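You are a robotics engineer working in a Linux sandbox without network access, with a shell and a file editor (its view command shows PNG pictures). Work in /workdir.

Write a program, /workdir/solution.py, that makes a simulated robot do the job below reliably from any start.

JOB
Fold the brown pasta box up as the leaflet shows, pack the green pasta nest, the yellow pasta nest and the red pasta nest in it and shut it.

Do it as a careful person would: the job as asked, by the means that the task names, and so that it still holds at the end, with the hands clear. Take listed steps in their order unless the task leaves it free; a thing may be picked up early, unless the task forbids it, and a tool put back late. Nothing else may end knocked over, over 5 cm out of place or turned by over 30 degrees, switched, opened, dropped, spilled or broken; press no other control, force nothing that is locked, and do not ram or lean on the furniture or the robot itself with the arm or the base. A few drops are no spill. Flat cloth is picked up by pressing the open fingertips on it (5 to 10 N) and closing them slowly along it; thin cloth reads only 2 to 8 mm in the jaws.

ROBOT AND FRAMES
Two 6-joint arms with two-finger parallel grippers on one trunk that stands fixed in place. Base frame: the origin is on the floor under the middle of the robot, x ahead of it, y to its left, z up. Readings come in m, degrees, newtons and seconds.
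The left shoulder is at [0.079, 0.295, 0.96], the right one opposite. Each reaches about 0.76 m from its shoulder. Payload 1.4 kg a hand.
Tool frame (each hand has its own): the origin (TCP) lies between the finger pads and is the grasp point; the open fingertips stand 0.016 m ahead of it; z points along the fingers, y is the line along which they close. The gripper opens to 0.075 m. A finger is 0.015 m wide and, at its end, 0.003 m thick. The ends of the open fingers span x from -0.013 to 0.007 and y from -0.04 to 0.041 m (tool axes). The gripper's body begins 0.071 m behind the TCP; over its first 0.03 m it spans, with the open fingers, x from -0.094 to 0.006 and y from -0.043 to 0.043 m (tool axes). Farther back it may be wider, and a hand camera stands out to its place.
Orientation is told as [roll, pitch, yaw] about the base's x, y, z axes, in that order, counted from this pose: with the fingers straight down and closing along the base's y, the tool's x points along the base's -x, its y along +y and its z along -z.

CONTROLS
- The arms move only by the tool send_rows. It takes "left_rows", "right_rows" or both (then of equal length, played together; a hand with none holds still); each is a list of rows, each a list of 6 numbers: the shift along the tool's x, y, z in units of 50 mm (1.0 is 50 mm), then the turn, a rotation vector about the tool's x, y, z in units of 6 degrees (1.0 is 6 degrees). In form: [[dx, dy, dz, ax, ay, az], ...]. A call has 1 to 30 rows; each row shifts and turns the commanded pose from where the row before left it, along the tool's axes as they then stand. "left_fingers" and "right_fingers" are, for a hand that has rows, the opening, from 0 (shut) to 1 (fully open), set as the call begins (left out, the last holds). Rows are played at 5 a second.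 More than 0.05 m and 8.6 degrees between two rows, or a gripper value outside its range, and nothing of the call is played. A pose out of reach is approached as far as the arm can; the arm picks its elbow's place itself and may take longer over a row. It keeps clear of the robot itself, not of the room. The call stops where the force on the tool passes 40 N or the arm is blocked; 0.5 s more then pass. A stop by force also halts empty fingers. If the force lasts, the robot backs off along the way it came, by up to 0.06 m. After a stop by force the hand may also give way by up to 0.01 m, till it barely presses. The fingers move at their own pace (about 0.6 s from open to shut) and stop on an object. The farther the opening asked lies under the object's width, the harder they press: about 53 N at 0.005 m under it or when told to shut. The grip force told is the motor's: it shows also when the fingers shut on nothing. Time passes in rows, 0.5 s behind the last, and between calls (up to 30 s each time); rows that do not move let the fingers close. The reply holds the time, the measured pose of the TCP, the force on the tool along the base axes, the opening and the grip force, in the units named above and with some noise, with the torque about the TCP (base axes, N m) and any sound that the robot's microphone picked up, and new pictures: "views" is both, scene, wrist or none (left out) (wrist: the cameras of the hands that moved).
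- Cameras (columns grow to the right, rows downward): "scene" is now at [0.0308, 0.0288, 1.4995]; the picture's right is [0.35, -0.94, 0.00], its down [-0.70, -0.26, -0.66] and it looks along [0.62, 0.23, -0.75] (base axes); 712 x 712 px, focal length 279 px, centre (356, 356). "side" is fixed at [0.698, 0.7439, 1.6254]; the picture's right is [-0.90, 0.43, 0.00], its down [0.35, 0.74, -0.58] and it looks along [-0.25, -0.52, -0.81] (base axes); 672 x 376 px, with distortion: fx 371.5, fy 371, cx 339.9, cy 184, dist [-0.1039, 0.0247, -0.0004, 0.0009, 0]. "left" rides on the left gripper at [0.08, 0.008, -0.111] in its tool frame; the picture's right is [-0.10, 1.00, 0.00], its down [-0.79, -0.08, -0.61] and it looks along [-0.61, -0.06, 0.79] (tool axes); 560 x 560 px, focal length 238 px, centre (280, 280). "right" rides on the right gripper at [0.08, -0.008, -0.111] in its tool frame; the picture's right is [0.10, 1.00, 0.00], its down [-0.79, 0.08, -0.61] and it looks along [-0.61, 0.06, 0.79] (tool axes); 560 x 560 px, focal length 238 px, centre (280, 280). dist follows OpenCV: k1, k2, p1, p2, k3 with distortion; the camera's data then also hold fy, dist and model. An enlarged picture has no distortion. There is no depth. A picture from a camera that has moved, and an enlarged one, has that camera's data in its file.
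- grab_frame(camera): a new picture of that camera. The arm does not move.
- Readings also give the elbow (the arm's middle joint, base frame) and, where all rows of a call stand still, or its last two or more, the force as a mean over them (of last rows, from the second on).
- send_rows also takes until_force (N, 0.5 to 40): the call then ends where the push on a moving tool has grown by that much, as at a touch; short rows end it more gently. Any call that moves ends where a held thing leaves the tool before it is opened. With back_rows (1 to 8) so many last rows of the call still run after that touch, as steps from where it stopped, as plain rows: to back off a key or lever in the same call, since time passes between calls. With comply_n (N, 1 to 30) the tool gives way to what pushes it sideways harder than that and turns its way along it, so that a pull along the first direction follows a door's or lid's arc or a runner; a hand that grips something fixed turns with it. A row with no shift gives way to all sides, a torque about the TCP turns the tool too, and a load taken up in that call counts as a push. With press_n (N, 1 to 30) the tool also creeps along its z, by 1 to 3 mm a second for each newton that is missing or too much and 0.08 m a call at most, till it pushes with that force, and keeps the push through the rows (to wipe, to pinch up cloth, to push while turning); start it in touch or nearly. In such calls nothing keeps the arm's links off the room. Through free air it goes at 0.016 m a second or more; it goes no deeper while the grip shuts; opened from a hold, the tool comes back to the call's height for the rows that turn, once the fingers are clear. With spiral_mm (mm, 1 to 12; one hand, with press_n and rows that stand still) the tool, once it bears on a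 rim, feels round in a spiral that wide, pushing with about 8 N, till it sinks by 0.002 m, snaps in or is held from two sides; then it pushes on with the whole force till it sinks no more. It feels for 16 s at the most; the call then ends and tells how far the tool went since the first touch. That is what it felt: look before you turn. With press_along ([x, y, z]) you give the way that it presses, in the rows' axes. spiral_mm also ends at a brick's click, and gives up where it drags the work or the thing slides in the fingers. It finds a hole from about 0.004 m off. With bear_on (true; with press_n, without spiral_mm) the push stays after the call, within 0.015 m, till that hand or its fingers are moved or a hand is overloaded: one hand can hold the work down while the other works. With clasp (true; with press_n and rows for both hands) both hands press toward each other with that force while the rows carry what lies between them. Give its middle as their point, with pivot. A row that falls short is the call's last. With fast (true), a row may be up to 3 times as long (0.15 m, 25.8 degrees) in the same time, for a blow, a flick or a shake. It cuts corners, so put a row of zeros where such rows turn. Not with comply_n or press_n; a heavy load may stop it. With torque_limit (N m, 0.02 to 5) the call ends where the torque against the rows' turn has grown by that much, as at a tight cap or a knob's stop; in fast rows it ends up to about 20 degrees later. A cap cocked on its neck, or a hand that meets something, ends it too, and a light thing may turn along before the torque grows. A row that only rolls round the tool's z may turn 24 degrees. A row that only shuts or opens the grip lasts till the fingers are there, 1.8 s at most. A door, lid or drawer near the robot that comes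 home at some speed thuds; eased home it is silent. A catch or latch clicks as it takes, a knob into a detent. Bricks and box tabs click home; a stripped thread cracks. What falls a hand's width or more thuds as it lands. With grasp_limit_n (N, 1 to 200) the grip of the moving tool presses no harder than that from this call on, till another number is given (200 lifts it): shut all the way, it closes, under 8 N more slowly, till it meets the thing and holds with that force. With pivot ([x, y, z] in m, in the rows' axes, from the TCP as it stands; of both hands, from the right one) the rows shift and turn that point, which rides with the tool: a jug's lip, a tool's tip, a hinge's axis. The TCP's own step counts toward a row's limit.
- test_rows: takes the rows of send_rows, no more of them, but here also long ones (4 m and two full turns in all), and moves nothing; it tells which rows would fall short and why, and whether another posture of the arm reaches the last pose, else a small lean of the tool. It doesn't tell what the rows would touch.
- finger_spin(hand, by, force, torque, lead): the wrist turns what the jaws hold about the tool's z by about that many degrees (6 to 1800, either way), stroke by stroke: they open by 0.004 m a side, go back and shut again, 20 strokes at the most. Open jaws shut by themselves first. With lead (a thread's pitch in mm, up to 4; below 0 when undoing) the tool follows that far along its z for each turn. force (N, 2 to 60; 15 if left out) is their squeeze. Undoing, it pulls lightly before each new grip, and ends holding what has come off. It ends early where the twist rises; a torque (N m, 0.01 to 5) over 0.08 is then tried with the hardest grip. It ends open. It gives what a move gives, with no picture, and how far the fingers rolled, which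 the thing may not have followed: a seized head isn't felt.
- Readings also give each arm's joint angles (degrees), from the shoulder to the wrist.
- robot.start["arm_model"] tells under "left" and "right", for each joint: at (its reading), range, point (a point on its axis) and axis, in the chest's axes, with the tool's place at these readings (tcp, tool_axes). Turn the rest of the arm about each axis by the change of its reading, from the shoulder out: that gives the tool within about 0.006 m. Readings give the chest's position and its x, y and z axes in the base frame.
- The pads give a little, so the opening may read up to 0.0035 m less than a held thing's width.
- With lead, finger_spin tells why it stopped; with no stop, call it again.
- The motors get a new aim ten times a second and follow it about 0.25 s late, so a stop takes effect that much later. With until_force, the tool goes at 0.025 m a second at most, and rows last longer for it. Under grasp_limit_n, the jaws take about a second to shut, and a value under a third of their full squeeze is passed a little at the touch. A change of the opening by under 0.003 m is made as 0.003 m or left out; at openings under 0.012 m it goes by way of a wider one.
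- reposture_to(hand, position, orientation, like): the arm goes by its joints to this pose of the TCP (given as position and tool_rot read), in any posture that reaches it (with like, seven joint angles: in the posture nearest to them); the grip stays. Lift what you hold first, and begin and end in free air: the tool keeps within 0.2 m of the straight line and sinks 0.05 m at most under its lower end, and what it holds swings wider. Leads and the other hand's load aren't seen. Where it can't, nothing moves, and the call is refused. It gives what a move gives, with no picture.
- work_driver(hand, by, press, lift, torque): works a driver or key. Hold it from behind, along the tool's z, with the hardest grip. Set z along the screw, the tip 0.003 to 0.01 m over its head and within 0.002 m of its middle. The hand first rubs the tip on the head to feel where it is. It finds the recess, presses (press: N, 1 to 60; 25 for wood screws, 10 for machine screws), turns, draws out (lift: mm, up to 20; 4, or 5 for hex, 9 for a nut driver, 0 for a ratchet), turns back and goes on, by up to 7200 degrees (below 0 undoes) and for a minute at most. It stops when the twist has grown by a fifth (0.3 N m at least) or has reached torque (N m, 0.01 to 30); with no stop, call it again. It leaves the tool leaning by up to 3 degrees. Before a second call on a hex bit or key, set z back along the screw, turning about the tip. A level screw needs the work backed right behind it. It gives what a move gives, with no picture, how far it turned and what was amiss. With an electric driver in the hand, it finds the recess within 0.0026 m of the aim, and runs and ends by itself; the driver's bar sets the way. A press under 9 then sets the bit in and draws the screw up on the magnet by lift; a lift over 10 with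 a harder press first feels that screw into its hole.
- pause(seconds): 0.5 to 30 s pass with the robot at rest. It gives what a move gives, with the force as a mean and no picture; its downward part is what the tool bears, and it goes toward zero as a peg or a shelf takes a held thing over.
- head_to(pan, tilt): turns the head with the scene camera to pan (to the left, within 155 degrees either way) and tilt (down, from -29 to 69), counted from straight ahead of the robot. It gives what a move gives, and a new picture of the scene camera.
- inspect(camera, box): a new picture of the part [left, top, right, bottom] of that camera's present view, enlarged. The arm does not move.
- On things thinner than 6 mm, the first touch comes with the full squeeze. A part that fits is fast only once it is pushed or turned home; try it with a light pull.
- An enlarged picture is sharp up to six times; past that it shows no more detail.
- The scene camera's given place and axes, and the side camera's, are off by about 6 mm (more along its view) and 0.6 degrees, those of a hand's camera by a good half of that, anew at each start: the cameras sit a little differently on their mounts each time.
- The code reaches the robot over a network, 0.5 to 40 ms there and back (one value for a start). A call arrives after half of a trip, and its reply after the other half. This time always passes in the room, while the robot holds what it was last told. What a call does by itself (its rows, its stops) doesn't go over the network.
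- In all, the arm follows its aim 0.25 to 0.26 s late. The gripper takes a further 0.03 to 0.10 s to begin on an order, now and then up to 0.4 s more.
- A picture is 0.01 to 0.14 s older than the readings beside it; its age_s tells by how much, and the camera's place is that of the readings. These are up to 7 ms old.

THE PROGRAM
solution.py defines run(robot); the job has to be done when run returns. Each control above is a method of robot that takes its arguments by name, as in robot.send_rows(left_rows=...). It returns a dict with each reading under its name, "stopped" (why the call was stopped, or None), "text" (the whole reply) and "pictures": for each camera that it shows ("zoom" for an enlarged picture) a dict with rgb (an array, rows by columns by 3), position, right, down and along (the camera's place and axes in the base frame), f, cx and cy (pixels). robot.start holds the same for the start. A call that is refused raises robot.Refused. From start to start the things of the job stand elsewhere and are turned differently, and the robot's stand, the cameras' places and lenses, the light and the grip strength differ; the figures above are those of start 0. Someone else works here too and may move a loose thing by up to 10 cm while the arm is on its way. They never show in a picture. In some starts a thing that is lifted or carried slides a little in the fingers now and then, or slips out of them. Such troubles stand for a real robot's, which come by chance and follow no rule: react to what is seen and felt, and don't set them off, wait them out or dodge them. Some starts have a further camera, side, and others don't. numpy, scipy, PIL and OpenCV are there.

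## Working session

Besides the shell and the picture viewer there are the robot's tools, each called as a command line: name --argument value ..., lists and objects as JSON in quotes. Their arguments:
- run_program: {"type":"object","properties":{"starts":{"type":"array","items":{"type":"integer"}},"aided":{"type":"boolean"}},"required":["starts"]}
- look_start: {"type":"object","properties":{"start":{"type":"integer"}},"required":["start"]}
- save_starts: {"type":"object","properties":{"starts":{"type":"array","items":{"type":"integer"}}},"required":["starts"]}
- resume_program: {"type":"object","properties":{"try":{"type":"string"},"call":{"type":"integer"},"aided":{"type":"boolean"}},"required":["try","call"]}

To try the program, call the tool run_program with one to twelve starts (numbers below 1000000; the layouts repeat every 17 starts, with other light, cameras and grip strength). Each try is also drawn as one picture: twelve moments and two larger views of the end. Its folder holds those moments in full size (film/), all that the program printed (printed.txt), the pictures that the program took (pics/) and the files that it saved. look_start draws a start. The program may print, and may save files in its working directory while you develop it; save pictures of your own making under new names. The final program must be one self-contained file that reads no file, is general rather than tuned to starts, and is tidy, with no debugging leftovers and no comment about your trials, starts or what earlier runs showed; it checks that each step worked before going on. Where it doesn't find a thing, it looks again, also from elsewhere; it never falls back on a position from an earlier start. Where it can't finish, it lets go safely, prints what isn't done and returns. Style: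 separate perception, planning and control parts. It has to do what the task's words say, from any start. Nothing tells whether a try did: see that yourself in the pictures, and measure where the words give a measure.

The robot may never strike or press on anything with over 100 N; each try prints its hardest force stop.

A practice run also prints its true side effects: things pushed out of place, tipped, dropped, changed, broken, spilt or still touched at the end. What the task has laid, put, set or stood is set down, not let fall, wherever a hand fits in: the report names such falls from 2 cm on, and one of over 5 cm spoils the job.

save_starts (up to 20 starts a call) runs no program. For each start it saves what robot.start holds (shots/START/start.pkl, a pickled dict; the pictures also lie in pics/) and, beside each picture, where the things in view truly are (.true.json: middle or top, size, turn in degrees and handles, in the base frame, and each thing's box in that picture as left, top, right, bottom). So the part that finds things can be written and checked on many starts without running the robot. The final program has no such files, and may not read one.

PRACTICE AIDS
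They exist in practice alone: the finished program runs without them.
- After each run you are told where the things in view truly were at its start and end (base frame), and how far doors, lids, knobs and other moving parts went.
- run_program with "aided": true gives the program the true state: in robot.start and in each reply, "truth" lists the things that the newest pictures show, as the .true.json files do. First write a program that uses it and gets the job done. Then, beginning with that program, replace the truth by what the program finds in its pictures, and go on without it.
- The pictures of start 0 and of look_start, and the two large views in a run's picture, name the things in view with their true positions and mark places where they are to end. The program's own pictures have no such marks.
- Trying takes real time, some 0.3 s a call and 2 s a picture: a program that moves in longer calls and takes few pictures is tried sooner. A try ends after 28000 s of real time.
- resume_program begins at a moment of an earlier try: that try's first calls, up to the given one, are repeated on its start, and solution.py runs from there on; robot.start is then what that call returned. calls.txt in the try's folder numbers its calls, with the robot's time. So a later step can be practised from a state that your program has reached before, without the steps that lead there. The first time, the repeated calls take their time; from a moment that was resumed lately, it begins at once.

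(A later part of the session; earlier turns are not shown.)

```bash
cd /workdir && cat src/e_plan.py
```

```text
# ======================================================================================
# Planning: ways for the hands
# ======================================================================================

LEAD_IN = 13.0
COUNTER = -0.7 * np.array([1, 1, 0])


def spread(count, most):
    return np.unique(np.linspace(0, count - 1, most).round().astype(int))


class Stroke:
    """One of the choices for one arm: its tool poses, and the force that a spot of the hand exerts at each."""

    def __init__(self, arm, choices, index, cost):
        self.arm, self.hand, self.cost = arm, arm.hand, cost
        self.tools, self.spot, self.forces = choices.tools[index], choices.spots[index], choices.forces[index]
        self.gap, self.boxes, self.entry = choices.gap, choices.boxes, choices.entry
        self.manner, self.after, self.strain = choices.manner, choices.after, choices.strain
        self.joints, self.points = arm.solve(self.tools), place(self.tools, self.spot)

    def aims(self, load=1.0, shift=(0, 0, 0), extra=(0, 0, 0)):
        return self.arm.aim(self.arm.solve(pose(shift) @ self.tools), self.forces * load + extra, self.spot)

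    def outline(self):
        """Balls round the arm and the hand, both where they are and where the motors aim."""
        some, outset = spread(len(self.tools), 5), self.arm.solve(pose(LEAD_IN * self.entry) @ self.tools[0])
        aims = np.vstack([self.arm.aim(outset), self.aims()[some], self.aims(extra=self.strain)[-1]])
        balls = np.vstack([*self.arm.outline(np.vstack([outset, self.joints[some]]), self.gap), *self.arm.told_outline(aims, self.gap)])
        return balls[np.unique((balls / 14).round(), axis=0, return_index=True)[1]]


class Choices:
    """Many ways to do the same thing: tools (m, n, 4, 4), spots (m, 3), forces (m, n, 3), dislike (m).

    The box is in the given shapes along the way, the fingers may touch the named panels, and they come in from entry.
    Ways that are passing lead by the box in long steps, and leave it as it is.
    """

    def __init__(self, tools, spots, forces, gap, dislike, boxes, touched, entry, passing=False):
        self.tools, self.gap, self.boxes, self.touched, self.entry, self.passing = tools, gap, boxes, touched, entry, passing
        self.spots = np.broadcast_to(spots, (len(tools), 3))
        self.forces = np.broadcast_to(np.array(forces, float), tools.shape[:2] + (3,))
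        self.dislike = np.broadcast_to(dislike, len(tools))
        self.manner, self.after, self.joints, self.strain = 'hold', {}, {}, np.zeros(3)

    def meant(self, manner, after=()):
        """Notes in what manner the stroke is to be made, and the angles that it should leave behind."""
        self.manner, self.after = manner, dict(after)
        return self

    def against(self, stroke):
        """The same holds, strained against the stroke's push, and disliked by the moment with which it would turn the box."""
        levers = stroke.points - (self.tools[:, -1, :3, 3] + rotate(self.tools[:, -1, :3, :3], self.spots))[:, None]
        holds = copy.copy(self)
        holds.strain = max(COUNTER * stroke.forces, key=np.linalg.norm)
        holds.dislike = self.dislike + shortfall(-np.abs(np.cross(levers, stroke.forces)[..., 2]).max(1), -1000, -250)
        return holds


def shortfall(have, least, ample):
    """Nothing where there is ample room, 1 at the least that will do, and endless below that."""
    return np.where(have < least, np.inf, np.maximum((ample - have) / (ample - least), 0) ** 2)


def lid_room(balls, box):
    """How near the balls come to the back wall and all that hangs on it."""
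    return clearance(balls, [block for name, block in box.blocks().items() if name in family('back wall')])


def cost_of(plan):
    return sum(stroke.cost for stroke in plan) if plan else np.inf


class Planner:
    """Picks, from the ways to do a thing, those that the arms reach with room to spare.

    After failures it is less strict about which is best, so that it does not pick the same one again.
    """

    def __init__(self, arms, table):
        self.arms, self.table, self.nests, self.failures = arms, table, [], 0

    @property
    def low(self):
        return self.table.low + self.nests

    def room(self, arm, q, gap):
        """How near the arm comes to the platform or a tall thing, and all but its fingers to the table."""
        balls = arm.outline(q, gap)
        palm = carry(arm.tool(q), PALM)
        return np.minimum(clearance(balls, [PLATFORM] + self.table.tall), (palm[..., 2] - palm[..., 3]).min(-1) - self.table.height + 10)

    def box_room(self, tools, gap, box, touched=()):
        """How near the hand comes to the box and low things, but for its fingers and the panels that they are to touch."""
        reach = tools[..., :3, 3].reshape(-1, 3)
        blocks = {name: block for name, block in [*box.blocks().items(), *enumerate(self.low)]
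                  if name == 'base' or block.distance(reach).min() < 200}
        fingers = carry(tools, hand_balls(gap)[:-len(PALM)])
        room = [clearance(fingers, [block]) + (14 if name in touched else 0) for name, block in blocks.items()]
        return np.minimum(np.min(room, 0), clearance(carry(tools, PALM), blocks.values()) - 3)

    def passing_room(self, arm, q, choices):
        """The least room all along ways (m, n, 6) that lead past the box. Away from their ends, the raised lid is given more."""
        box, passed = choices.boxes[0], np.linspace(q[:, :-1], q[:, 1:], 6, endpoint=False)
        tools, ends = arm.tool(passed), arm.tool(q[:, None, [0, -1]])
        away = np.linalg.norm(tools[..., None, :2, 3] - ends[..., :2, 3], axis=-1).min(-1)
        hand = carry(tools, np.vstack([hand_balls(choices.gap), (0, 0, 12, choices.gap / 2 - 3)]))
        lid = np.minimum(lid_room(hand, box) - np.minimum(away / 5, 10), lid_room(arm.limbs(passed), box))
        return np.minimum(lid, self.box_room(tools, choices.gap, box, choices.touched)).min((0, 2))

    def strokes(self, choices, hand, most=1, beside=None):
        """The best of the choices for a hand, best first, clear of the balls beside."""
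        arm, gap = self.arms[hand], choices.gap
        some = spread(choices.tools.shape[1], 7)
        if hand not in choices.joints:
            choices.joints[hand] = arm.solve(np.hstack([pose(LEAD_IN * choices.entry) @ choices.tools[:, :1], choices.tools[:, some]]))
        q, forces = choices.joints[hand], np.insert(choices.forces[:, some], 0, 0, 1)
        forces[:, -1] += choices.strain
        cost = choices.dislike + shortfall(arm.chain.margin(q).min(1), 4, 16)
        cost += min(self.failures, 3) * np.random.default_rng(self.failures).random(len(cost))
        cost[np.abs(np.diff(q, axis=1)).max((1, 2), initial=0) > 2] = np.inf
        order = np.argsort(cost)[:np.isfinite(cost).sum()]
        if beside is not None and len(order):
            order = order[apart(carry(choices.tools[order, -1], rough_hand(gap)), beside) > 10]
        found, size = [], 170 // len(some)
        for first in range(0, len(order), size):
            batch = order[first:first + size]
            limit = sorted(found)[most - 1][0] if len(found) >= most else np.inf
            if cost[batch[0]] >= limit:
                break
            aims = arm.aim(q[batch], forces[batch], choices.spots[batch][:, None])
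            told = arm.told_outline(aims, gap)
            room = np.minimum(self.room(arm, q[batch], gap), clearance(told, [PLATFORM]))
            total = cost[batch] + shortfall(arm.chain.margin(aims).min(1), 1, 6) + shortfall(room.min(1), 12, 30)
            if beside is not None:
                total += shortfall(np.minimum(apart(arm.outline(q[batch], gap), beside), apart(told, beside) - 2).min(1), 10, 32)
            for step in some:
                left = total < limit
                if left.any():
                    room = self.box_room(choices.tools[batch[left], step], gap, choices.boxes[step], choices.touched)
                    total[left] += shortfall(room, 1.5, 7) / 2
            if choices.passing and (left := total < limit).any():
                total[left] += shortfall(self.passing_room(arm, q[batch[left], 1:], choices), 1.5, 7) / 2
            found += [(c, i) for c, i in zip(total, batch) if c < limit]
        return [Stroke(arm, choices, i, c) for c, i in sorted(found)[:most]]

    def single(self, choices, hands=HANDS, beside=None):
        return min((s for hand in hands for s in self.strokes(choices, hand, 1, beside)), key=lambda s: s.cost, default=None)

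    def pair(self, holds, works):
        """The best strokes for one hand to hold while the other does the works, one after the other.

        Where no plain hold leaves room for all of them, the later ones are left to another plan.
        """
        best, plan = np.inf, None
        options = {hand: [] for hand in HANDS}
        for hand, work in itertools.product(HANDS, works):
            options[hand].append(all(options[hand]) and self.strokes(work, hand, 24))
        tries = [(len(works), rank) for rank in (0, 5, 13, 23)] + [(1, rank) for rank in (0, 1, 2, 4, 7, 11, 16) if len(works) > 1]
        for (count, rank), hand in itertools.product(tries, HANDS):
            if not all(options[hand][:count]) or rank >= max(map(len, options[hand][:count])):
                continue
            chosen = [strokes[min(rank, len(strokes) - 1)] for strokes in options[hand][:count]]
            if cost_of(chosen) >= best - 0.3 - (count < len(works)):
                continue
            if hold := self.single(holds.against(chosen[0]), [other(hand)], np.vstack([stroke.outline() for stroke in chosen])):
                chosen += itertools.takewhile(bool, (self.single(work, [hand], hold.outline()) for work in works[count:]))
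                if len(chosen) < len(works):
                    hold.cost += 1.5 if holds.manner == 'hold' else np.inf
                if cost_of([hold] + chosen) < best:
                    best, plan = cost_of([hold] + chosen), [hold] + chosen
        return plan

    def swings_free(self, box, works):
        """Whether the panels keep off the platform and the tall things while they are folded."""
        now, swept = box.rim(), np.vstack([shape.rim() for work in works for shape in set(work.boxes)])
        return all(block.distance(swept).min() > min(block.distance(now).min() - 8, 8) for block in [PLATFORM] + self.table.tall)

    def plan(self, box, ways):
        """The best strokes for the ways: a hold and some works for the other hand, or one work alone."""
        holds, *works = ways(box)
        if not self.swings_free(box, works):
            return None
        if holds is not None:
            return self.pair(holds, works)
        stroke = self.single(works[0])
        return stroke and [stroke]

    def standing_room(self, box, frames):
        """How much room the box would have at each of the frames, to the table's edge and to the things on it."""
        things = [block for block in self.low + self.table.tall + [PLATFORM] if block.distance(box.frame[:3, 3] + 9 * Z) > 50]
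        rim = place(inverse(box.frame), box.rim())
        overhang = np.select([np.arange(len(rim)) < len(PANELS['base'].rim), rim[:, 2] < 12], [-25, 5], np.inf)
        points = place(frames, rim)
        return np.min([(overhang - self.table.top.distance(points)).min(-1), *(block.distance(points).min(-1) for block in things)], 0)

    def placing(self, box, ways, good, steps=(40, 40, 15)):
        """The plan for the ways at the best place for the box, and a stroke that brings it toward there if it stands elsewhere.

        No place is taken to be better than one with a plan of good cost, unless it has failed there again and again.
        If none will do, it looks in finer steps.
        """
        plan, move = self.plan(box, ways), None
        if (best := cost_of(plan) + 3 * (self.failures > 2)) < good + 0.7:
            return plan, move
        places = np.transpose(grid(range(-7, 8), range(-7, 8), range(-9, 10) if handles(box) else [0])) * steps
        frames = pose(places * [1, 1, 0]) @ box.frame @ pose(rotation=turn(Z, places[:, 2]))
        least = min(self.standing_room(box, box.frame), 12) - 1
        free = np.concatenate([self.standing_room(box, part) for part in np.array_split(frames, 25)]) > least
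        places, frames = places[free], frames[free]
        pairs = KDTree(places / steps).query_pairs(1.1, np.inf, output_type='ndarray').T
        lengths = np.linalg.norm((places[pairs[0]] - places[pairs[1]]) / (200, 200, 60), axis=1)
        start = np.abs(places).sum(1).argmin()
        efforts, before = dijkstra(csr_matrix((lengths, pairs), (len(places),) * 2), False, start, True)
        shapes = [box] + [choices.boxes[-1] for choices in ways(box) if choices]
        for goal in np.argsort(efforts)[1:]:
            if efforts[goal] + 0.7 + good >= best:
                break
            there = min(self.standing_room(shape, frames[goal]) for shape in shapes) > 12 and self.plan(box.at(frames[goal]), ways)
            if efforts[goal] + 0.7 + cost_of(there) < best:
                path = [goal]
                while before[path[-1]] != start:
                    path.append(before[path[-1]])
                if toward := self.move(box, frames[path], least - 4):
                    best, plan, move = efforts[goal] + 0.7 + cost_of(there), there, toward
        return (plan, move) if plan or steps[0] < 40 else self.placing(box, ways, good, (17, 17, 7))

    def move(self, box, frames, least):
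        """A stroke that takes the box straight to one of the frames, of which the first are the most welcome."""
        best, found = np.inf, None
        for rank, frame in enumerate(frames):
            passed = np.array([between(box.frame, frame, share) for share in np.linspace(0, 1, 13)])
            if min(rank, 1) + rank / 4 < best and self.standing_room(box, passed).min() > least:
                for stroke in filter(None, map(self.single, moving_ways([box.at(each) for each in passed[::2]]))):
                    if min(rank, 1) + rank / 4 + stroke.cost < best:
                        best, found = min(rank, 1) + rank / 4 + stroke.cost, stroke
        return found

    def remoteness(self, point):
        """How far the point lies from the nearer shoulder, seen from above."""
        return min(np.linalg.norm((point - arm.chain.points[0])[:2]) for arm in self.arms.values())

    def depots(self, foot, box):
        """For each direction, the best flat and free place (x, y, z, dislike) to which a remote nest can be pushed."""
        def room(points):
            return min(thing.distance(points + 12 * Z).min() for thing in things)

        things, found = self.table.tall + self.nests + list(box.blocks().values()), []
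        for ahead, aside in zip(*grid(*[range(-180, 181, 20)] * 2)):
            point = foot + (ahead, aside, 0)
            if self.remoteness(point) > self.remoteness(foot) - 25 or self.table.top.distance(point) > -50:
                continue
            floors = {self.table.floor(point + rotate(turn(Z, angle), 34 * X)) for angle in range(0, 360, 45)}
            point[2] = max(floors)
            if len(floors) == 1 and point[2] < foot[2] + 3 and room(point) > 55 and room(np.linspace(foot, point, 9)[1:]) > NEST_RADIUS:
                found.append((*point, max(self.remoteness(point) - 560, 0) / 40 + np.hypot(ahead, aside) / 200 + (foot[2] - point[2]) / 5))
        best = {round(np.arctan2(*(end[:2] - foot[:2])) / 0.08): end for end in sorted(found, key=lambda end: -end[3])}
        return list(best.values())

    def lookouts(self, hand, box, count, beside):
        """Postures, as unlike each other as can be, from which the hand's camera sees much of the flat blank."""
        arm, random = self.arms[hand], np.random.default_rng(1)
        lean, heading, spin = random.uniform((0, -130, -180), (42, 130, 180), (3000, 3)).T
        tips = place(box.frame, random.uniform((-170, -220, 65), (170, 320, 110), (3000, 3)))
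        tools = held_at(tips, turn(Z, heading) @ turn(Y, -lean) @ turn(Z, spin) @ DOWN, TIP * Z)
        seen = place(inverse(tools @ arm.camera), box.rim())
        inside = (np.abs(seen[..., :2] + [0, 0.3] * seen[..., 2:]) < [0.95, 0.65] * seen[..., 2:]).all(-1)
        q = arm.solve(tools)
        q = q[(inside.mean(1) > 0.5) & (arm.chain.margin(q) > 10)]
        q = q[(self.room(arm, q, FULL_GAP) > 50) & (apart(arm.outline(q, FULL_GAP), beside) > 50)]
        if len(q) < count:
            raise Trouble(f'the {hand} hand cannot look at the box')
        chosen = [np.argmin(np.linalg.norm(q - q.mean(0), axis=1))]
        while len(chosen) < count:
            chosen.append(np.argmax(cdist(q / q.std(0), q[chosen] / q.std(0)).min(1)))
        return q[chosen][np.argsort(q[chosen, 5])]

    def route(self, hand, start, goal, gap, box, beside, wide=18):
        """Joint angles that lead from start to goal, clear of everything and of the balls beside."""
        arm = self.arms[hand]

        def room(q):
            tools = arm.tool(q)
            fingers = carry(tools, hand_balls(gap))
            both = np.concatenate([arm.outline(q, gap), arm.told_outline(arm.aim(q), gap)], -2)
            card = np.minimum(self.box_room(tools, gap, box), (fingers[..., 2] - fingers[..., 3]).min(-1) - self.table.height)
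            return np.array([np.minimum(card, lid_room(arm.limbs(q), box) + 6), self.room(arm, q, gap) - 6, apart(both, beside) - 8,
                             clearance(both, [PLATFORM]) - 8, 4 * arm.chain.margin(q)])

        def clear(a, b):
            count = int(np.abs(b - a).max() / 0.04) + 3
            q = np.linspace(a, b, count)
            tips = place(arm.tool(q), (0, 0, TIP))
            need = np.min([least + wide / 60 * np.linalg.norm(tips - end, axis=1) for end, least in ends], 0)
            return np.all(room(q) >= np.minimum(need, wide))

        def raised(q, by):
            return arm.solve(pose(by) @ arm.tool(q))

        if room(goal[None])[1:].min() < -4:
            return None
        ends = [(place(arm.tool(q), (0, 0, TIP)), np.minimum(room(q[None]), 6) - 2) for q in (start, goal)]
        if clear(start, goal):
            return np.array([start, goal])
        random = np.random.default_rng(0)
        trees = [[[start]], [[goal]]]
        for attempt in range(120):
            side = attempt % 2
            stem = trees[side][-1 if attempt < 8 else random.integers(len(trees[side]))]
            if attempt < 6:
                q = raised(stem[-1], 40 * Z)
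            elif attempt < 8:
                q = np.r_[stem[-1][0], arm.REST[1:]]
            elif random.random() < 0.5:
                q = raised(stem[-1], random.normal(0, 35, 3) + 40 * Z - 30 * arm.tool(stem[-1])[:3, 2])
            else:
                q = stem[-1] + random.uniform(0.2, 1) * (arm.REST - stem[-1]) * (random.random(6) < 0.7)
            if clear(stem[-1], q):
                trees[side].append(stem + [q])
                for branch in sorted(trees[1 - side], key=lambda b: len(b) + np.abs(b[-1] - q).max())[:5]:
                    if clear(q, branch[-1]):
                        way = stem + [q] + branch[::-1]
                        return np.array(way[::-1] if side else way)
        return self.route(hand, start, goal, gap, box, beside, wide / 2) if wide > 5 else None


def other(hand):
    return HANDS[1 - HANDS.index(hand)]


# ======================================================================================
# Planning: ways to hold and fold card
# ======================================================================================

CORNERS = np.array([(x, y, TIP) for x in (6, -4) for y in (2.5, -2.5)])
KNUCKLES = np.array([(x, y, -12.0) for x in (6, -34) for y in (7, -7)])
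DOWN = np.diag([-1.0, 1, -1])


def grid(*values):
    """Each combination of the values, as one array for each."""
    return [np.array(column, float) for column in zip(*itertools.product(*values))]


def slanted(ahead, lean, tilt, spin):
    """Tool rotations with the fingers down, leant toward ahead, tilted across it and spun from it."""
    across = np.cross(ahead, Z)
    return turn(across, lean) @ turn(ahead, tilt) @ turn(Z, spin) @ pointing(-Z, ahead)


def foremost(rotations, ways):
    """The corner of the shut fingertips that leads in a direction."""
    return CORNERS[np.argmax(rotate(np.swapaxes(rotations, -1, -2), ways) @ CORNERS.T, 1)]


def pressing(boxes, name, points, force):
    """Ways to hold the box still, with the shut fingertips on a panel that lies flat: points (x, y, dislike)."""
    index, lean, heading, spin = grid(range(len(points)), (5, 17, 29, 40), range(-120, 121, 30), range(-135, 136, 45))
    points = np.array(points, float)[index.astype(int)]
    rotations = turn(Z, heading) @ turn(Y, -lean) @ turn(Z, spin) @ DOWN
    spots = foremost(rotations, -Z)
    frames = np.array([box.panel(name) for box in boxes])
    tips = place(frames, np.c_[points[:, :2], np.full(len(points), CARD * (frames[-1, 2, 2] > 0))])
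    tools = held_at(np.swapaxes(tips, 0, 1), rotations[:, None], spots[:, None])
    lying = [name for name in PANELS if boxes[-1].panel(name)[2, 2] > 0.97]
    return Choices(tools, spots, force, 0, points[:, 2] + (lean / 55) ** 2, boxes, [name] + lying, Z)


def pushing(boxes, name, points, depths, lifts, inward, leans, touched):
    """Ways to fold with the shut fingers against a panel's edge, at points (x, y, dislike) of it.

    The fingertips reach past the edge by depths, and push with lifts across the panel and with inward along it.
    Where they can't reach past it, only a finger's flat face finds a hold, with its whole end on the table.
    """
    panel = PANELS[name]
    frames = np.array([box.panel(name) for box in boxes])
    outward, across = rotate(frames[:, :3, :3], panel.outward), frames[:, :3, 2]
    ahead = unit(np.cross(rotate(frames[0, :3, :3], panel.axis), Z))
    tilts, spins = (range(-36, 37, 12), (-90, -60, -20, 20, 60, 90)) if np.any(depths) else ([0], (-90, 90))
    index, lean, tilt, spin = grid(range(len(points)), list(leans), tilts, spins)
    points = np.array(points, float)[index.astype(int)]
    rotations = slanted(ahead, lean, tilt, spin)
    leant = turn(np.cross(ahead, Z), lean)
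    spots = foremost(rotations, rotate(leant, ahead - 0.05 * Z))
    fingers = rotate(leant, -Z)[:, None]
    past = np.where(dot(fingers, across)[..., None] < 0, fingers, -outward) * np.reshape(depths, (-1, 1))
    edges = np.swapaxes(place(frames, np.c_[points[:, :2], np.zeros(len(points))]), 0, 1)
    forces = across * np.reshape(lifts, (-1, 1)) - outward * np.reshape(inward, (-1, 1))
    raised = rotate(rotations, spots - foremost(rotations, -Z))[:, 2]
    dislike = points[:, 2] + np.array([leans[value] for value in lean]) + (tilt / 50) ** 2 + 0.3 * cosd(spin)
    dislike[raised > max(0.7, np.min(depths) / 2)] = np.inf
    return Choices(held_at(edges + past, rotations[:, None], spots[:, None]), spots, forces, 0, dislike, boxes, touched, -ahead)


def sweeping(boxes, name, point, height, forces, slack):
    """Ways to turn an upright panel, with the shut fingertips low on its outer face.

    Higher up, the fingers may stand out toward the panel by the slack of each step at the most.
    """
    frames = np.array([box.panel(name) for box in boxes])
    across = unit(frames[:, :3, 2] * [1, 1, 0])
    turned = np.degrees(np.unwrap(np.arctan2(across[:, 1], across[:, 0])))
    lean, heading, spin, follow = grid((4, 14, 24), range(-180, 180, 40), range(-180, 180, 20), (0, 0.5, 1))
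    spins = spin[:, None] + follow[:, None] * (turned - turned[0])
    rotations = (turn(Z, heading) @ turn(Y, -lean))[:, None] @ turn(Z, spins) @ DOWN
    middle = CORNERS.mean(0)
    ways = rotate(np.swapaxes(rotations, -1, -2), across)
    low = (ways @ (CORNERS - middle).T).max(-1)
    high = (ways @ (KNUCKLES - middle).T).max(-1)
    tips = place(frames, (*point, 0)) - across * np.maximum(low, high)[..., None]
    tips[..., 2] = boxes[0].frame[2, 3] + height + 5 * sind(lean)[:, None]
    dislike = (lean / 45) ** 2 + follow / 8 + shortfall(1 - ((high - low) / slack).max(1), 0, 1)
    forces = across * np.reshape(forces, (-1, 1))
    return Choices(held_at(tips, rotations, middle), middle, forces, 0, dislike, boxes, [name], -across[0])


def rolling(boxes, path, forces, gap, touched):
    """Ways for the leading fingertip of the open hand to follow a path of points, with the fingers upright."""
    across, ahead = boxes[0].frame[:3, :2].T
    along, tilt, spin = grid((-20, 0, 20), range(-36, 37, 9), (-90, 90))
    rotations = slanted(ahead, 0 * tilt, tilt, spin)
    spots = foremost(rotations, -Z)
    spots[:, 1] = np.sign(rotations[:, :, 1] @ ahead) * (gap / 2 + 1.25)
    tips = path + along[:, None, None] * across
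    return Choices(held_at(tips, rotations[:, None], spots[:, None]), spots, forces, gap, (tilt / 45) ** 2 + np.abs(along) / 100,
                   boxes, touched, -ahead)


def pinching(boxes, name, thickness, gap, forces=(0, 0, 0)):
    """Ways to hold a panel by its faces, with the fingers over its edge. The forces act at its foot."""
    panel = PANELS[name]
    along, tilt, flip = grid((-30, 0, 30), range(-45, 46, 9), (1, -1))
    fingers = rotate(turn(Z, tilt), -panel.outward)
    points = panel.crease + 38 * panel.outward + along[:, None] * panel.axis + (thickness - CARD) / 2 * Z
    grips = pose(points, pointing(fingers, flip[:, None] * np.cross(fingers, Z)))
    tools = np.array([box.panel(name) for box in boxes]) @ grips[:, None]
    return Choices(tools, 42 * Z, forces, gap, (tilt / 50) ** 2 + np.abs(along) / 150, boxes, family(name), Z)


def lugging(boxes, name, thickness):
    """Ways to hold a standing wall upright, and bring the box along by it."""
    choices = pinching([box.folded({name: 90}) for box in boxes], name, thickness, 44)
    return choices.meant('lug', {name: max(boxes[0].angles[name], 78)})


def tracing(boxes, path, leans, forces, way, touched, alongs=(0,), extras=None, spins=(-90, -70, 70, 90), floor=2):
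    """Ways for a fingertip to follow a path (y, z) in the box's frame, with the fingers leant toward way * y and above a floor."""
    frame, extras = boxes[0].frame, extras or {0: 0}
    ahead = frame[:3, 1] * way
    along, extra, tilt, spin = grid(alongs, list(extras), range(-36, 37, 12), spins)
    rotations = slanted(ahead, extra[:, None] + np.array(leans, float), tilt[:, None], spin[:, None])
    spots = foremost(rotations[:, len(path) // 2], ahead - 0.3 * Z)
    tips = place(frame, np.insert(np.array(path, float), 0, 0, 1)) + along[:, None, None] * frame[:3, 0]
    tools = held_at(tips, rotations, spots[:, None])
    tools[..., 2, 3] += np.maximum(0, frame[2, 3] + floor - place(tools, CORNERS)[..., 2].min(-1))
    dislike = np.abs(along) / 100 + np.array([extras[value] for value in extra]) + (tilt / 50) ** 2 + 0.3 * cosd(spin)
    forces = np.insert(np.array(forces, float), 0, 0, 1) @ frame[:3, :3].T
    return Choices(tools, spots, forces, 0, dislike, boxes, touched, -ahead)


def carrying(box, start, ends):
    """Ways to lift a nest, level, from its foot at start over the box's walls to one of the ends (x, y, z, dislike)."""
    index, lean, heading, veer = grid(range(len(ends)), (0, 12, 20, 27, 34, 40, 46), range(-104, 105, 8), range(-60, 61, 20))
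    ends, shares = np.array(ends, float)[index.astype(int)], np.array([0, 0, 1 / 4, 2 / 4, 3 / 4, 1, 1])
    feet = start + shares[:, None] * (ends[:, None, :3] - start)
    feet[:, 1:-1, 2] = box.frame[2, 3] + WALL + 16
    rotations, spot = turn(Z, heading[:, None] + veer[:, None] * shares) @ turn(Y, -lean)[:, None] @ DOWN, 12 * Z
    tools = held_at(feet + (10 + lean / 15)[:, None, None] * Z, rotations, spot)
    dislike = ends[:, 3] + (lean / 50) ** 2 + np.abs(veer) / 200
    return Choices(tools, spot, np.zeros(3), 2 * NEST_RADIUS + 9, dislike, [box] * len(shares), ['base'], Z, passing=True)


def raking(box, start, ends):
    """Ways to push a nest from start to one of the ends (x, y, z, dislike), with the shut fingers slanting down behind it.

    They lie either across its way, with their straight edge ahead, or along it, over the nest's top.
    Where they can't reach behind it, they press on its top, which gives a poorer hold.
    """
    # the fingers' heading from the way and their spin, how far behind the nest's middle and how high they begin, and their push
    stances = np.array([row for spin in (-90, 90) for row in ((spin, spin, 43, 19, 0), (180, spin, 34, 27, 0), (180, spin, -17, 33, 4))])
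    index, stance, lean = grid(range(len(ends)), range(len(stances)), range(40, 69, 2))
    ends, (heading, spin, behind, height, push) = np.array(ends, float)[index.astype(int)], stances[stance.astype(int)].T
    way, shares = ends[:, :3] - start, np.linspace(0, 1, 5)
    rotations = turn(Z, np.degrees(np.arctan2(way[:, 1], way[:, 0])) + heading) @ turn(Y, -lean) @ turn(Z, spin) @ DOWN
    first = start - behind[:, None] * unit(way * [1, 1, 0]) + height[:, None] * Z
    tools = held_at(first[:, None] + shares[:, None] * (way + 8 * unit(way))[:, None], rotations[:, None], 2 * Z)
    dislike = ends[:, 3] + (lean / 80) ** 2 + 4 * (push > 0)
    return Choices(tools, 2 * Z, -push[:, None, None] * Z, 0, dislike, [box] * len(shares), [], Z, passing=True)
```

```bash
cd /workdir && cat src/i_job.py && cat dev/x84.py dev/ck.py && cat mk.sh dev/dall.sh dev/mcall.sh && ls /tmp/w 2>/dev/null; nproc; free -g
```

```text
# ======================================================================================
# The job
# ======================================================================================

EARS = {'left front ear': (136, 68), 'right front ear': (136, 68), 'left back ear': (160, 88), 'right back ear': (160, 88)}
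WINGS = ['left wing', 'right wing']


class Job:
    """Goes through the leaflet, and looks at the result of each step before the next."""

    def __init__(self, robot):
        self.hands = Hands(robot)
        self.eyes = Eyes(self.hands)
        self.table, self.quality, self.loose = None, 0.0, {}

    @property
    def box(self):
        return self.hands.box

    @property
    def locked(self):
        return self.hands.clicks >= 2

    def angle(self, name):
        return self.box.angles[name]

    def steps(self):
        step = functools.partial
        return [('finding the blank', self.prepare),
                *((f'the {name}', step(self.fold, name, side_ways, 140, 72, 140)) for name in SIDES),
                *((f'the {name}', step(self.fold, name, ear_ways, *EARS[name], 172)) for name in EARS),
                ('the front wall', self.front_wall),
                ('the back wall', self.crease_back_wall),
                *((f'the {name}', step(self.fold, name, wing_ways, 157, 87, 170)) for name in WINGS),
                ('the flap', self.flap),
                ('raising the lid', self.raise_lid),
                *((f'packing the {colour} nest', step(self.pack, colour)) for colour in NEST_HUES),
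                ('shutting the lid', self.shut)]

    # Looking

    def prepare(self):
        """Finds the blank, the table and the nests, and how far the arms truly stand from their readings."""
        hands, eyes = self.hands, self.eyes
        hands.go({hand: Arm.REST for hand in HANDS}, FAST)
        for _ in range(3):
            head, hands.box = eyes.find_blank()
            self.chart_table()
            sightings = []
            for hand in HANDS:
                for q in hands.planner.lookouts(hand, self.box, 8, hands.outline(other(hand))):
                    hands.travel(hand, q, FULL_GAP)
                    sightings.append(Sighting(eyes.from_hand(hand), hands.arms[hand], hands.read(hand), hands.aims[hand]))
                hands.park(Arm.REST)
            if agreement(eyes.zoom(self.box.rim(), 45), Box(head.view.frame @ head.relative))[0] > 0.6 * head.quality:
                hands.box, eyes.error = survey(hands.arms, head, sightings, self.box)
                self.quality = head.quality
                self.chart_table()
                self.look_for_nests()
                return
        raise Trouble('the blank does not lie still')

    def chart_table(self):
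        self.table = Table(self.eyes.whole(), self.box)
        self.hands.planner = Planner(self.hands.arms, self.table)

    def look(self, worked=()):
        known = LOCKED if self.locked else {}
        worked = [names for names in worked if names[0] not in known]
        found, self.quality = self.eyes.find_box(self.box.folded(known), worked, self.quality)
        self.hands.box = found.folded(known)

    def look_for_nests(self):
        hints = [(place(board.frame, (*board.outline.mean(0), 0)), np.ptp(board.outline, axis=0).max() / 2 + 50)
                 for board in self.table.low[:1]]
        hints += [(self.box.frame[:3, 3], 130)] * (self.angle('inner wall') > 45)
        found = self.eyes.find_nests(self.table, self.box, hints)
        packed = {colour: place(inverse(self.box.frame), foot)[:2] for colour, foot in found.items() if in_box(self.box, foot)}
        self.hands.box = self.box.holding(packed)
        self.loose = {colour: foot for colour, foot in found.items() if colour not in packed}
        self.mind_nests()

    def mind_nests(self, but=None):
        self.hands.planner.nests = [nest_block(foot) for colour, foot in self.loose.items() if colour != but]

    def check_box(self):
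        if agreement(self.eyes.zoom(self.box.rim(), 24), self.box)[0] < 0.5 * self.quality:
            raise Mishap('the box is not where it was')

    def check_nest(self, colour, hand):
        """Makes sure that the nest stands where it was seen before. From aside, its rings show below its top."""
        rings = self.loose[colour] + 0.7 * NEST_HEIGHT * Z
        seen = find_nests(self.eyes.from_hand(hand), rings, 70).get(colour)
        if seen is None or np.linalg.norm(seen - rings) > 21:
            raise Mishap(f'the {colour} nest is not where it was')

    def check_carry(self, colour, hand):
        """The nest has to be in its place before it is taken, and the box before the nest is set down in it."""
        if self.hands.holds_nest(hand):
            self.check_box()
        else:
            self.check_nest(colour, hand)

    def gauge_flap(self, hand):
        """How much lower the flap's edge hangs than it should."""
        return np.clip(flap_edge(self.box)[2] - flap_edge(self.eyes.find_lid(hand, self.box))[2], -15, 25)

    # Working

    def attempt(self, plan, worked=(), check=None, **looks):
        """Makes the strokes of a plan as far as they go, and looks at what has come of them. Tells whether all were made.

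        The last check before the touch is left out where a closer look has twice shown that nothing has moved.
        """
        hands, before = self.hands, self.box
        try:
            hands.perform(plan, check=(check or self.check_box) if hands.planner.failures < 2 else lambda: None, **looks)
            hands.park()
            went_well = True
        except Mishap:
            hands.retreat()
            went_well = False
        self.look(worked)
        changed = np.abs(self.box.rim() - before.rim()).max() > 8 or went_well and not worked
        hands.planner.failures = 0 if changed else hands.planner.failures + 1
        return went_well

    def arrange(self, ways, good=1.6):
        """A plan for the ways, after the box has been moved to where the arms can carry one out."""
        for _ in range(9):
            plan, move = self.hands.planner.placing(self.box, ways, good)
            if plan is None:
                break
            if move is None:
                return plan
            self.attempt([move])
            good = max(good, cost_of(plan))
        raise Trouble('the arms cannot get at it')

    def work(self, ways, worked, **values):
        """Tells in what manner the last stroke was made, if all went well."""
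        plan = self.arrange(functools.partial(ways, **values))
        return self.attempt(plan, worked) and plan[-1].manner

    def until(self, done, ways, worked, **values):
        for _ in range(8):
            if not done():
                self.work(ways, worked, **values)
        if not done():
            raise Trouble('it does not stay folded')

    def fold(self, name, ways, top, least, limit):
        """Folds a panel to top, and farther up to the limit, till it keeps the least angle."""
        parent = PANELS[name].parent
        worked = [(parent, name)] if parent in SIDES else [tuple(LID[:2]), (name,)] if parent == 'lid' else [(name,)]
        for _ in range(10):
            if self.angle(name) >= least:
                return
            if self.work(ways, worked, name=name, top=top) == 'set' and self.angle(name) > 60:
                top = min(top + max(least + 3 - self.angle(name), 0) / KEPT, limit)
        if self.angle(name) < least - 4:
            raise Trouble('it does not stay folded')

    def front_wall(self):
        """Folds the front wall up, its top over and the inner wall down, till both of its tabs have clicked into their slots."""
        worked = [tuple(FRONT)] + [(name,) for name in SIDES]
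        for _ in range(12):
            if self.angle('wall top') + self.angle('inner wall') < 38:
                self.work(top_ways, [tuple(FRONT[:2])])
            elif self.angle('front wall') < 30:
                self.work(front_ways, [tuple(FRONT[:2])])
            else:
                for name in SIDES:
                    if self.angle(name) < 76:
                        self.work(prop_ways, [], name=name)
                self.work(roll_ways, worked)
            if self.locked:
                return
        raise Trouble('the tabs do not click home')

    def crease_back_wall(self):
        """Folds the back wall up and lays it back, so that the wings and the flap can be folded against the table."""
        worked = [tuple(LID[:2]), ('flap',)]
        self.until(lambda: self.angle('flap') > 12, flap_ways, [('flap',)], top=112)
        self.until(lambda: self.angle('back wall') > 25, back_ways, worked, manner='push')
        self.until(lambda: self.angle('back wall') < 15, lay_ways, worked)

    def flap(self):
        self.until(lambda: self.angle('flap') > 44, flap_ways, [tuple(LID[:2]), ('flap',)], top=112)

    def raise_lid(self):
        self.until(lambda: self.angle('back wall') > 34, back_ways, [tuple(LID[:2])], manner='set')

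    def pack(self, colour):
        for _ in range(7):
            if colour in self.box.nests:
                return
            if colour in self.loose:
                plan = self.plan_carry(colour)
                self.attempt(plan, check=functools.partial(self.check_carry, colour, plan[0].hand))
            self.look_for_nests()
        raise Trouble('the nest is not in the box')

    def plan_carry(self, colour):
        """A plan that packs the nest, or first brings it nearer."""
        self.mind_nests(but=colour)
        planner, foot = self.hands.planner, self.loose[colour]
        packing = functools.partial(packing_ways, foot=foot)
        plan = planner.plan(self.box, packing)
        if planner.remoteness(foot) < 600 or plan and plan[0].cost < 2.5:
            return self.arrange(packing)
        return self.arrange(functools.partial(fetching_ways, foot=foot, depots=planner.depots), good=3.0)

    def shut(self):
        worked = [tuple(LID[:2]), ('flap',)]
        for _ in range(7):
            if self.angle('back wall') + self.angle('lid') > 150:
                self.work(pressing_home_ways, worked)
            else:
                self.attempt(self.arrange(shutting_ways), worked, gauge=self.gauge_flap)
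            if self.angle('back wall') + self.angle('lid') > 172:
                return
        raise Trouble('the lid does not stay shut')

    def let_go(self):
        if self.table is not None:
            with contextlib.suppress(Trouble):
                self.hands.retreat()


def run(robot):
    job = Job(robot)
    steps = job.steps()
    for done, (_, step) in enumerate(steps):
        try:
            step()
        except (Trouble, Mishap, robot.Refused) as trouble:
            job.let_go()
            print(f'Stopped, as {trouble}. Not done:', ', '.join(name for name, _ in steps[done:]))
            return
    print('The nests are packed and the box is shut.')
exec(open('/workdir/dev/ck.py').read())
ways=functools.partial(back_ways,manner='push')
for n in (365,376):
    pl,box,c=loadck(f'/workdir/runs/082_start116/ck/{n}.pkl'); t=time.time()
    print(n,fmt(box.frame[:2,3]),round(yaw(box.frame)),'room',pl.standing_room(box,box.frame),[round(b.distance(box.rim()).min()) for b in [PLATFORM]+pl.table.tall+pl.low])
    plan,move=pl.placing(box,ways,1.6)
    print('  ',plan and (cost_of(plan),fmt(plan[0].boxes[0].frame[:2,3]),round(yaw(plan[0].boxes[0].frame))),move and (move.hand,move.cost,fmt(move.boxes[-1].frame[:2,3]),round(yaw(move.boxes[-1].frame))),f'{time.time()-t:.0f}s')
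import matplotlib; matplotlib.use('Agg')
import os,glob,pickle,sys
os.chdir('/tmp/w')
for f in sorted(glob.glob('/workdir/src/[a-y]_*.py'))+['/workdir/dev/harness.py']: exec(compile(open(f).read(),f,'exec'))
def V(*a): return np.array(a,float)
def loadck(path):
    c=pickle.load(open(path,'rb')); arms={h:Arm(c['start'],h) for h in HANDS}
    for n,a in arms.items(): a.offsets,a.shift,a.mount=c['arms'][n]
    t=c['table']; table=make(Table,dict(height=t[0],top=make(Block,t[1]),tall=[make(Block,b) for b in t[2]],low=[make(Block,b) for b in t[3]]))
    pl=Planner(arms,table); pl.nests=[nest_block(p) for p in c["job"]["loose"].values()]; return pl,Box(*c['box']),c
#!/bin/bash
# usage: mk.sh 'arguments of develop'   |   mk.sh final
cd /workdir
if [ "$1" = final ]; then cat src/[a-y]_*.py > solution.py; else (cat src/[a-y]_*.py dev/harness.py ${2:+dev/$2}; echo "def run(robot): develop(robot,$1)") > solution.py; fi
python -m py_compile solution.py && wc -l solution.py
#!/bin/bash
# all layouts, dry, two at a time
cd /workdir; (python dev/dry.py 0 2 4 6 8 10 12 14 16 > /tmp/da.txt 2>&1 &  python dev/dry.py 1 3 5 7 9 11 13 15 > /tmp/db.txt 2>&1; wait); sort -n /tmp/da.txt /tmp/db.txt | cut -c1-200
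#!/bin/bash
cd /workdir; export X=/workdir/dev/mc.py; (python dev/dry.py 0 2 4 6 8 10 12 14 16 > /tmp/ma.txt 2>&1 &  python dev/dry.py 1 3 5 7 9 11 13 15 > /tmp/mb.txt 2>&1; wait); sort -n /tmp/ma.txt /tmp/mb.txt | grep -v calls | cut -c1-200
b116.pkl
ck.py
f1.py
f2.py
f3.py
f4.py
f5.py
log.txt
v1.py
2
               total        used        free      shared  buff/cache   available
Mem:               3           0           3           0           0           3
Swap:              0           0           0
```

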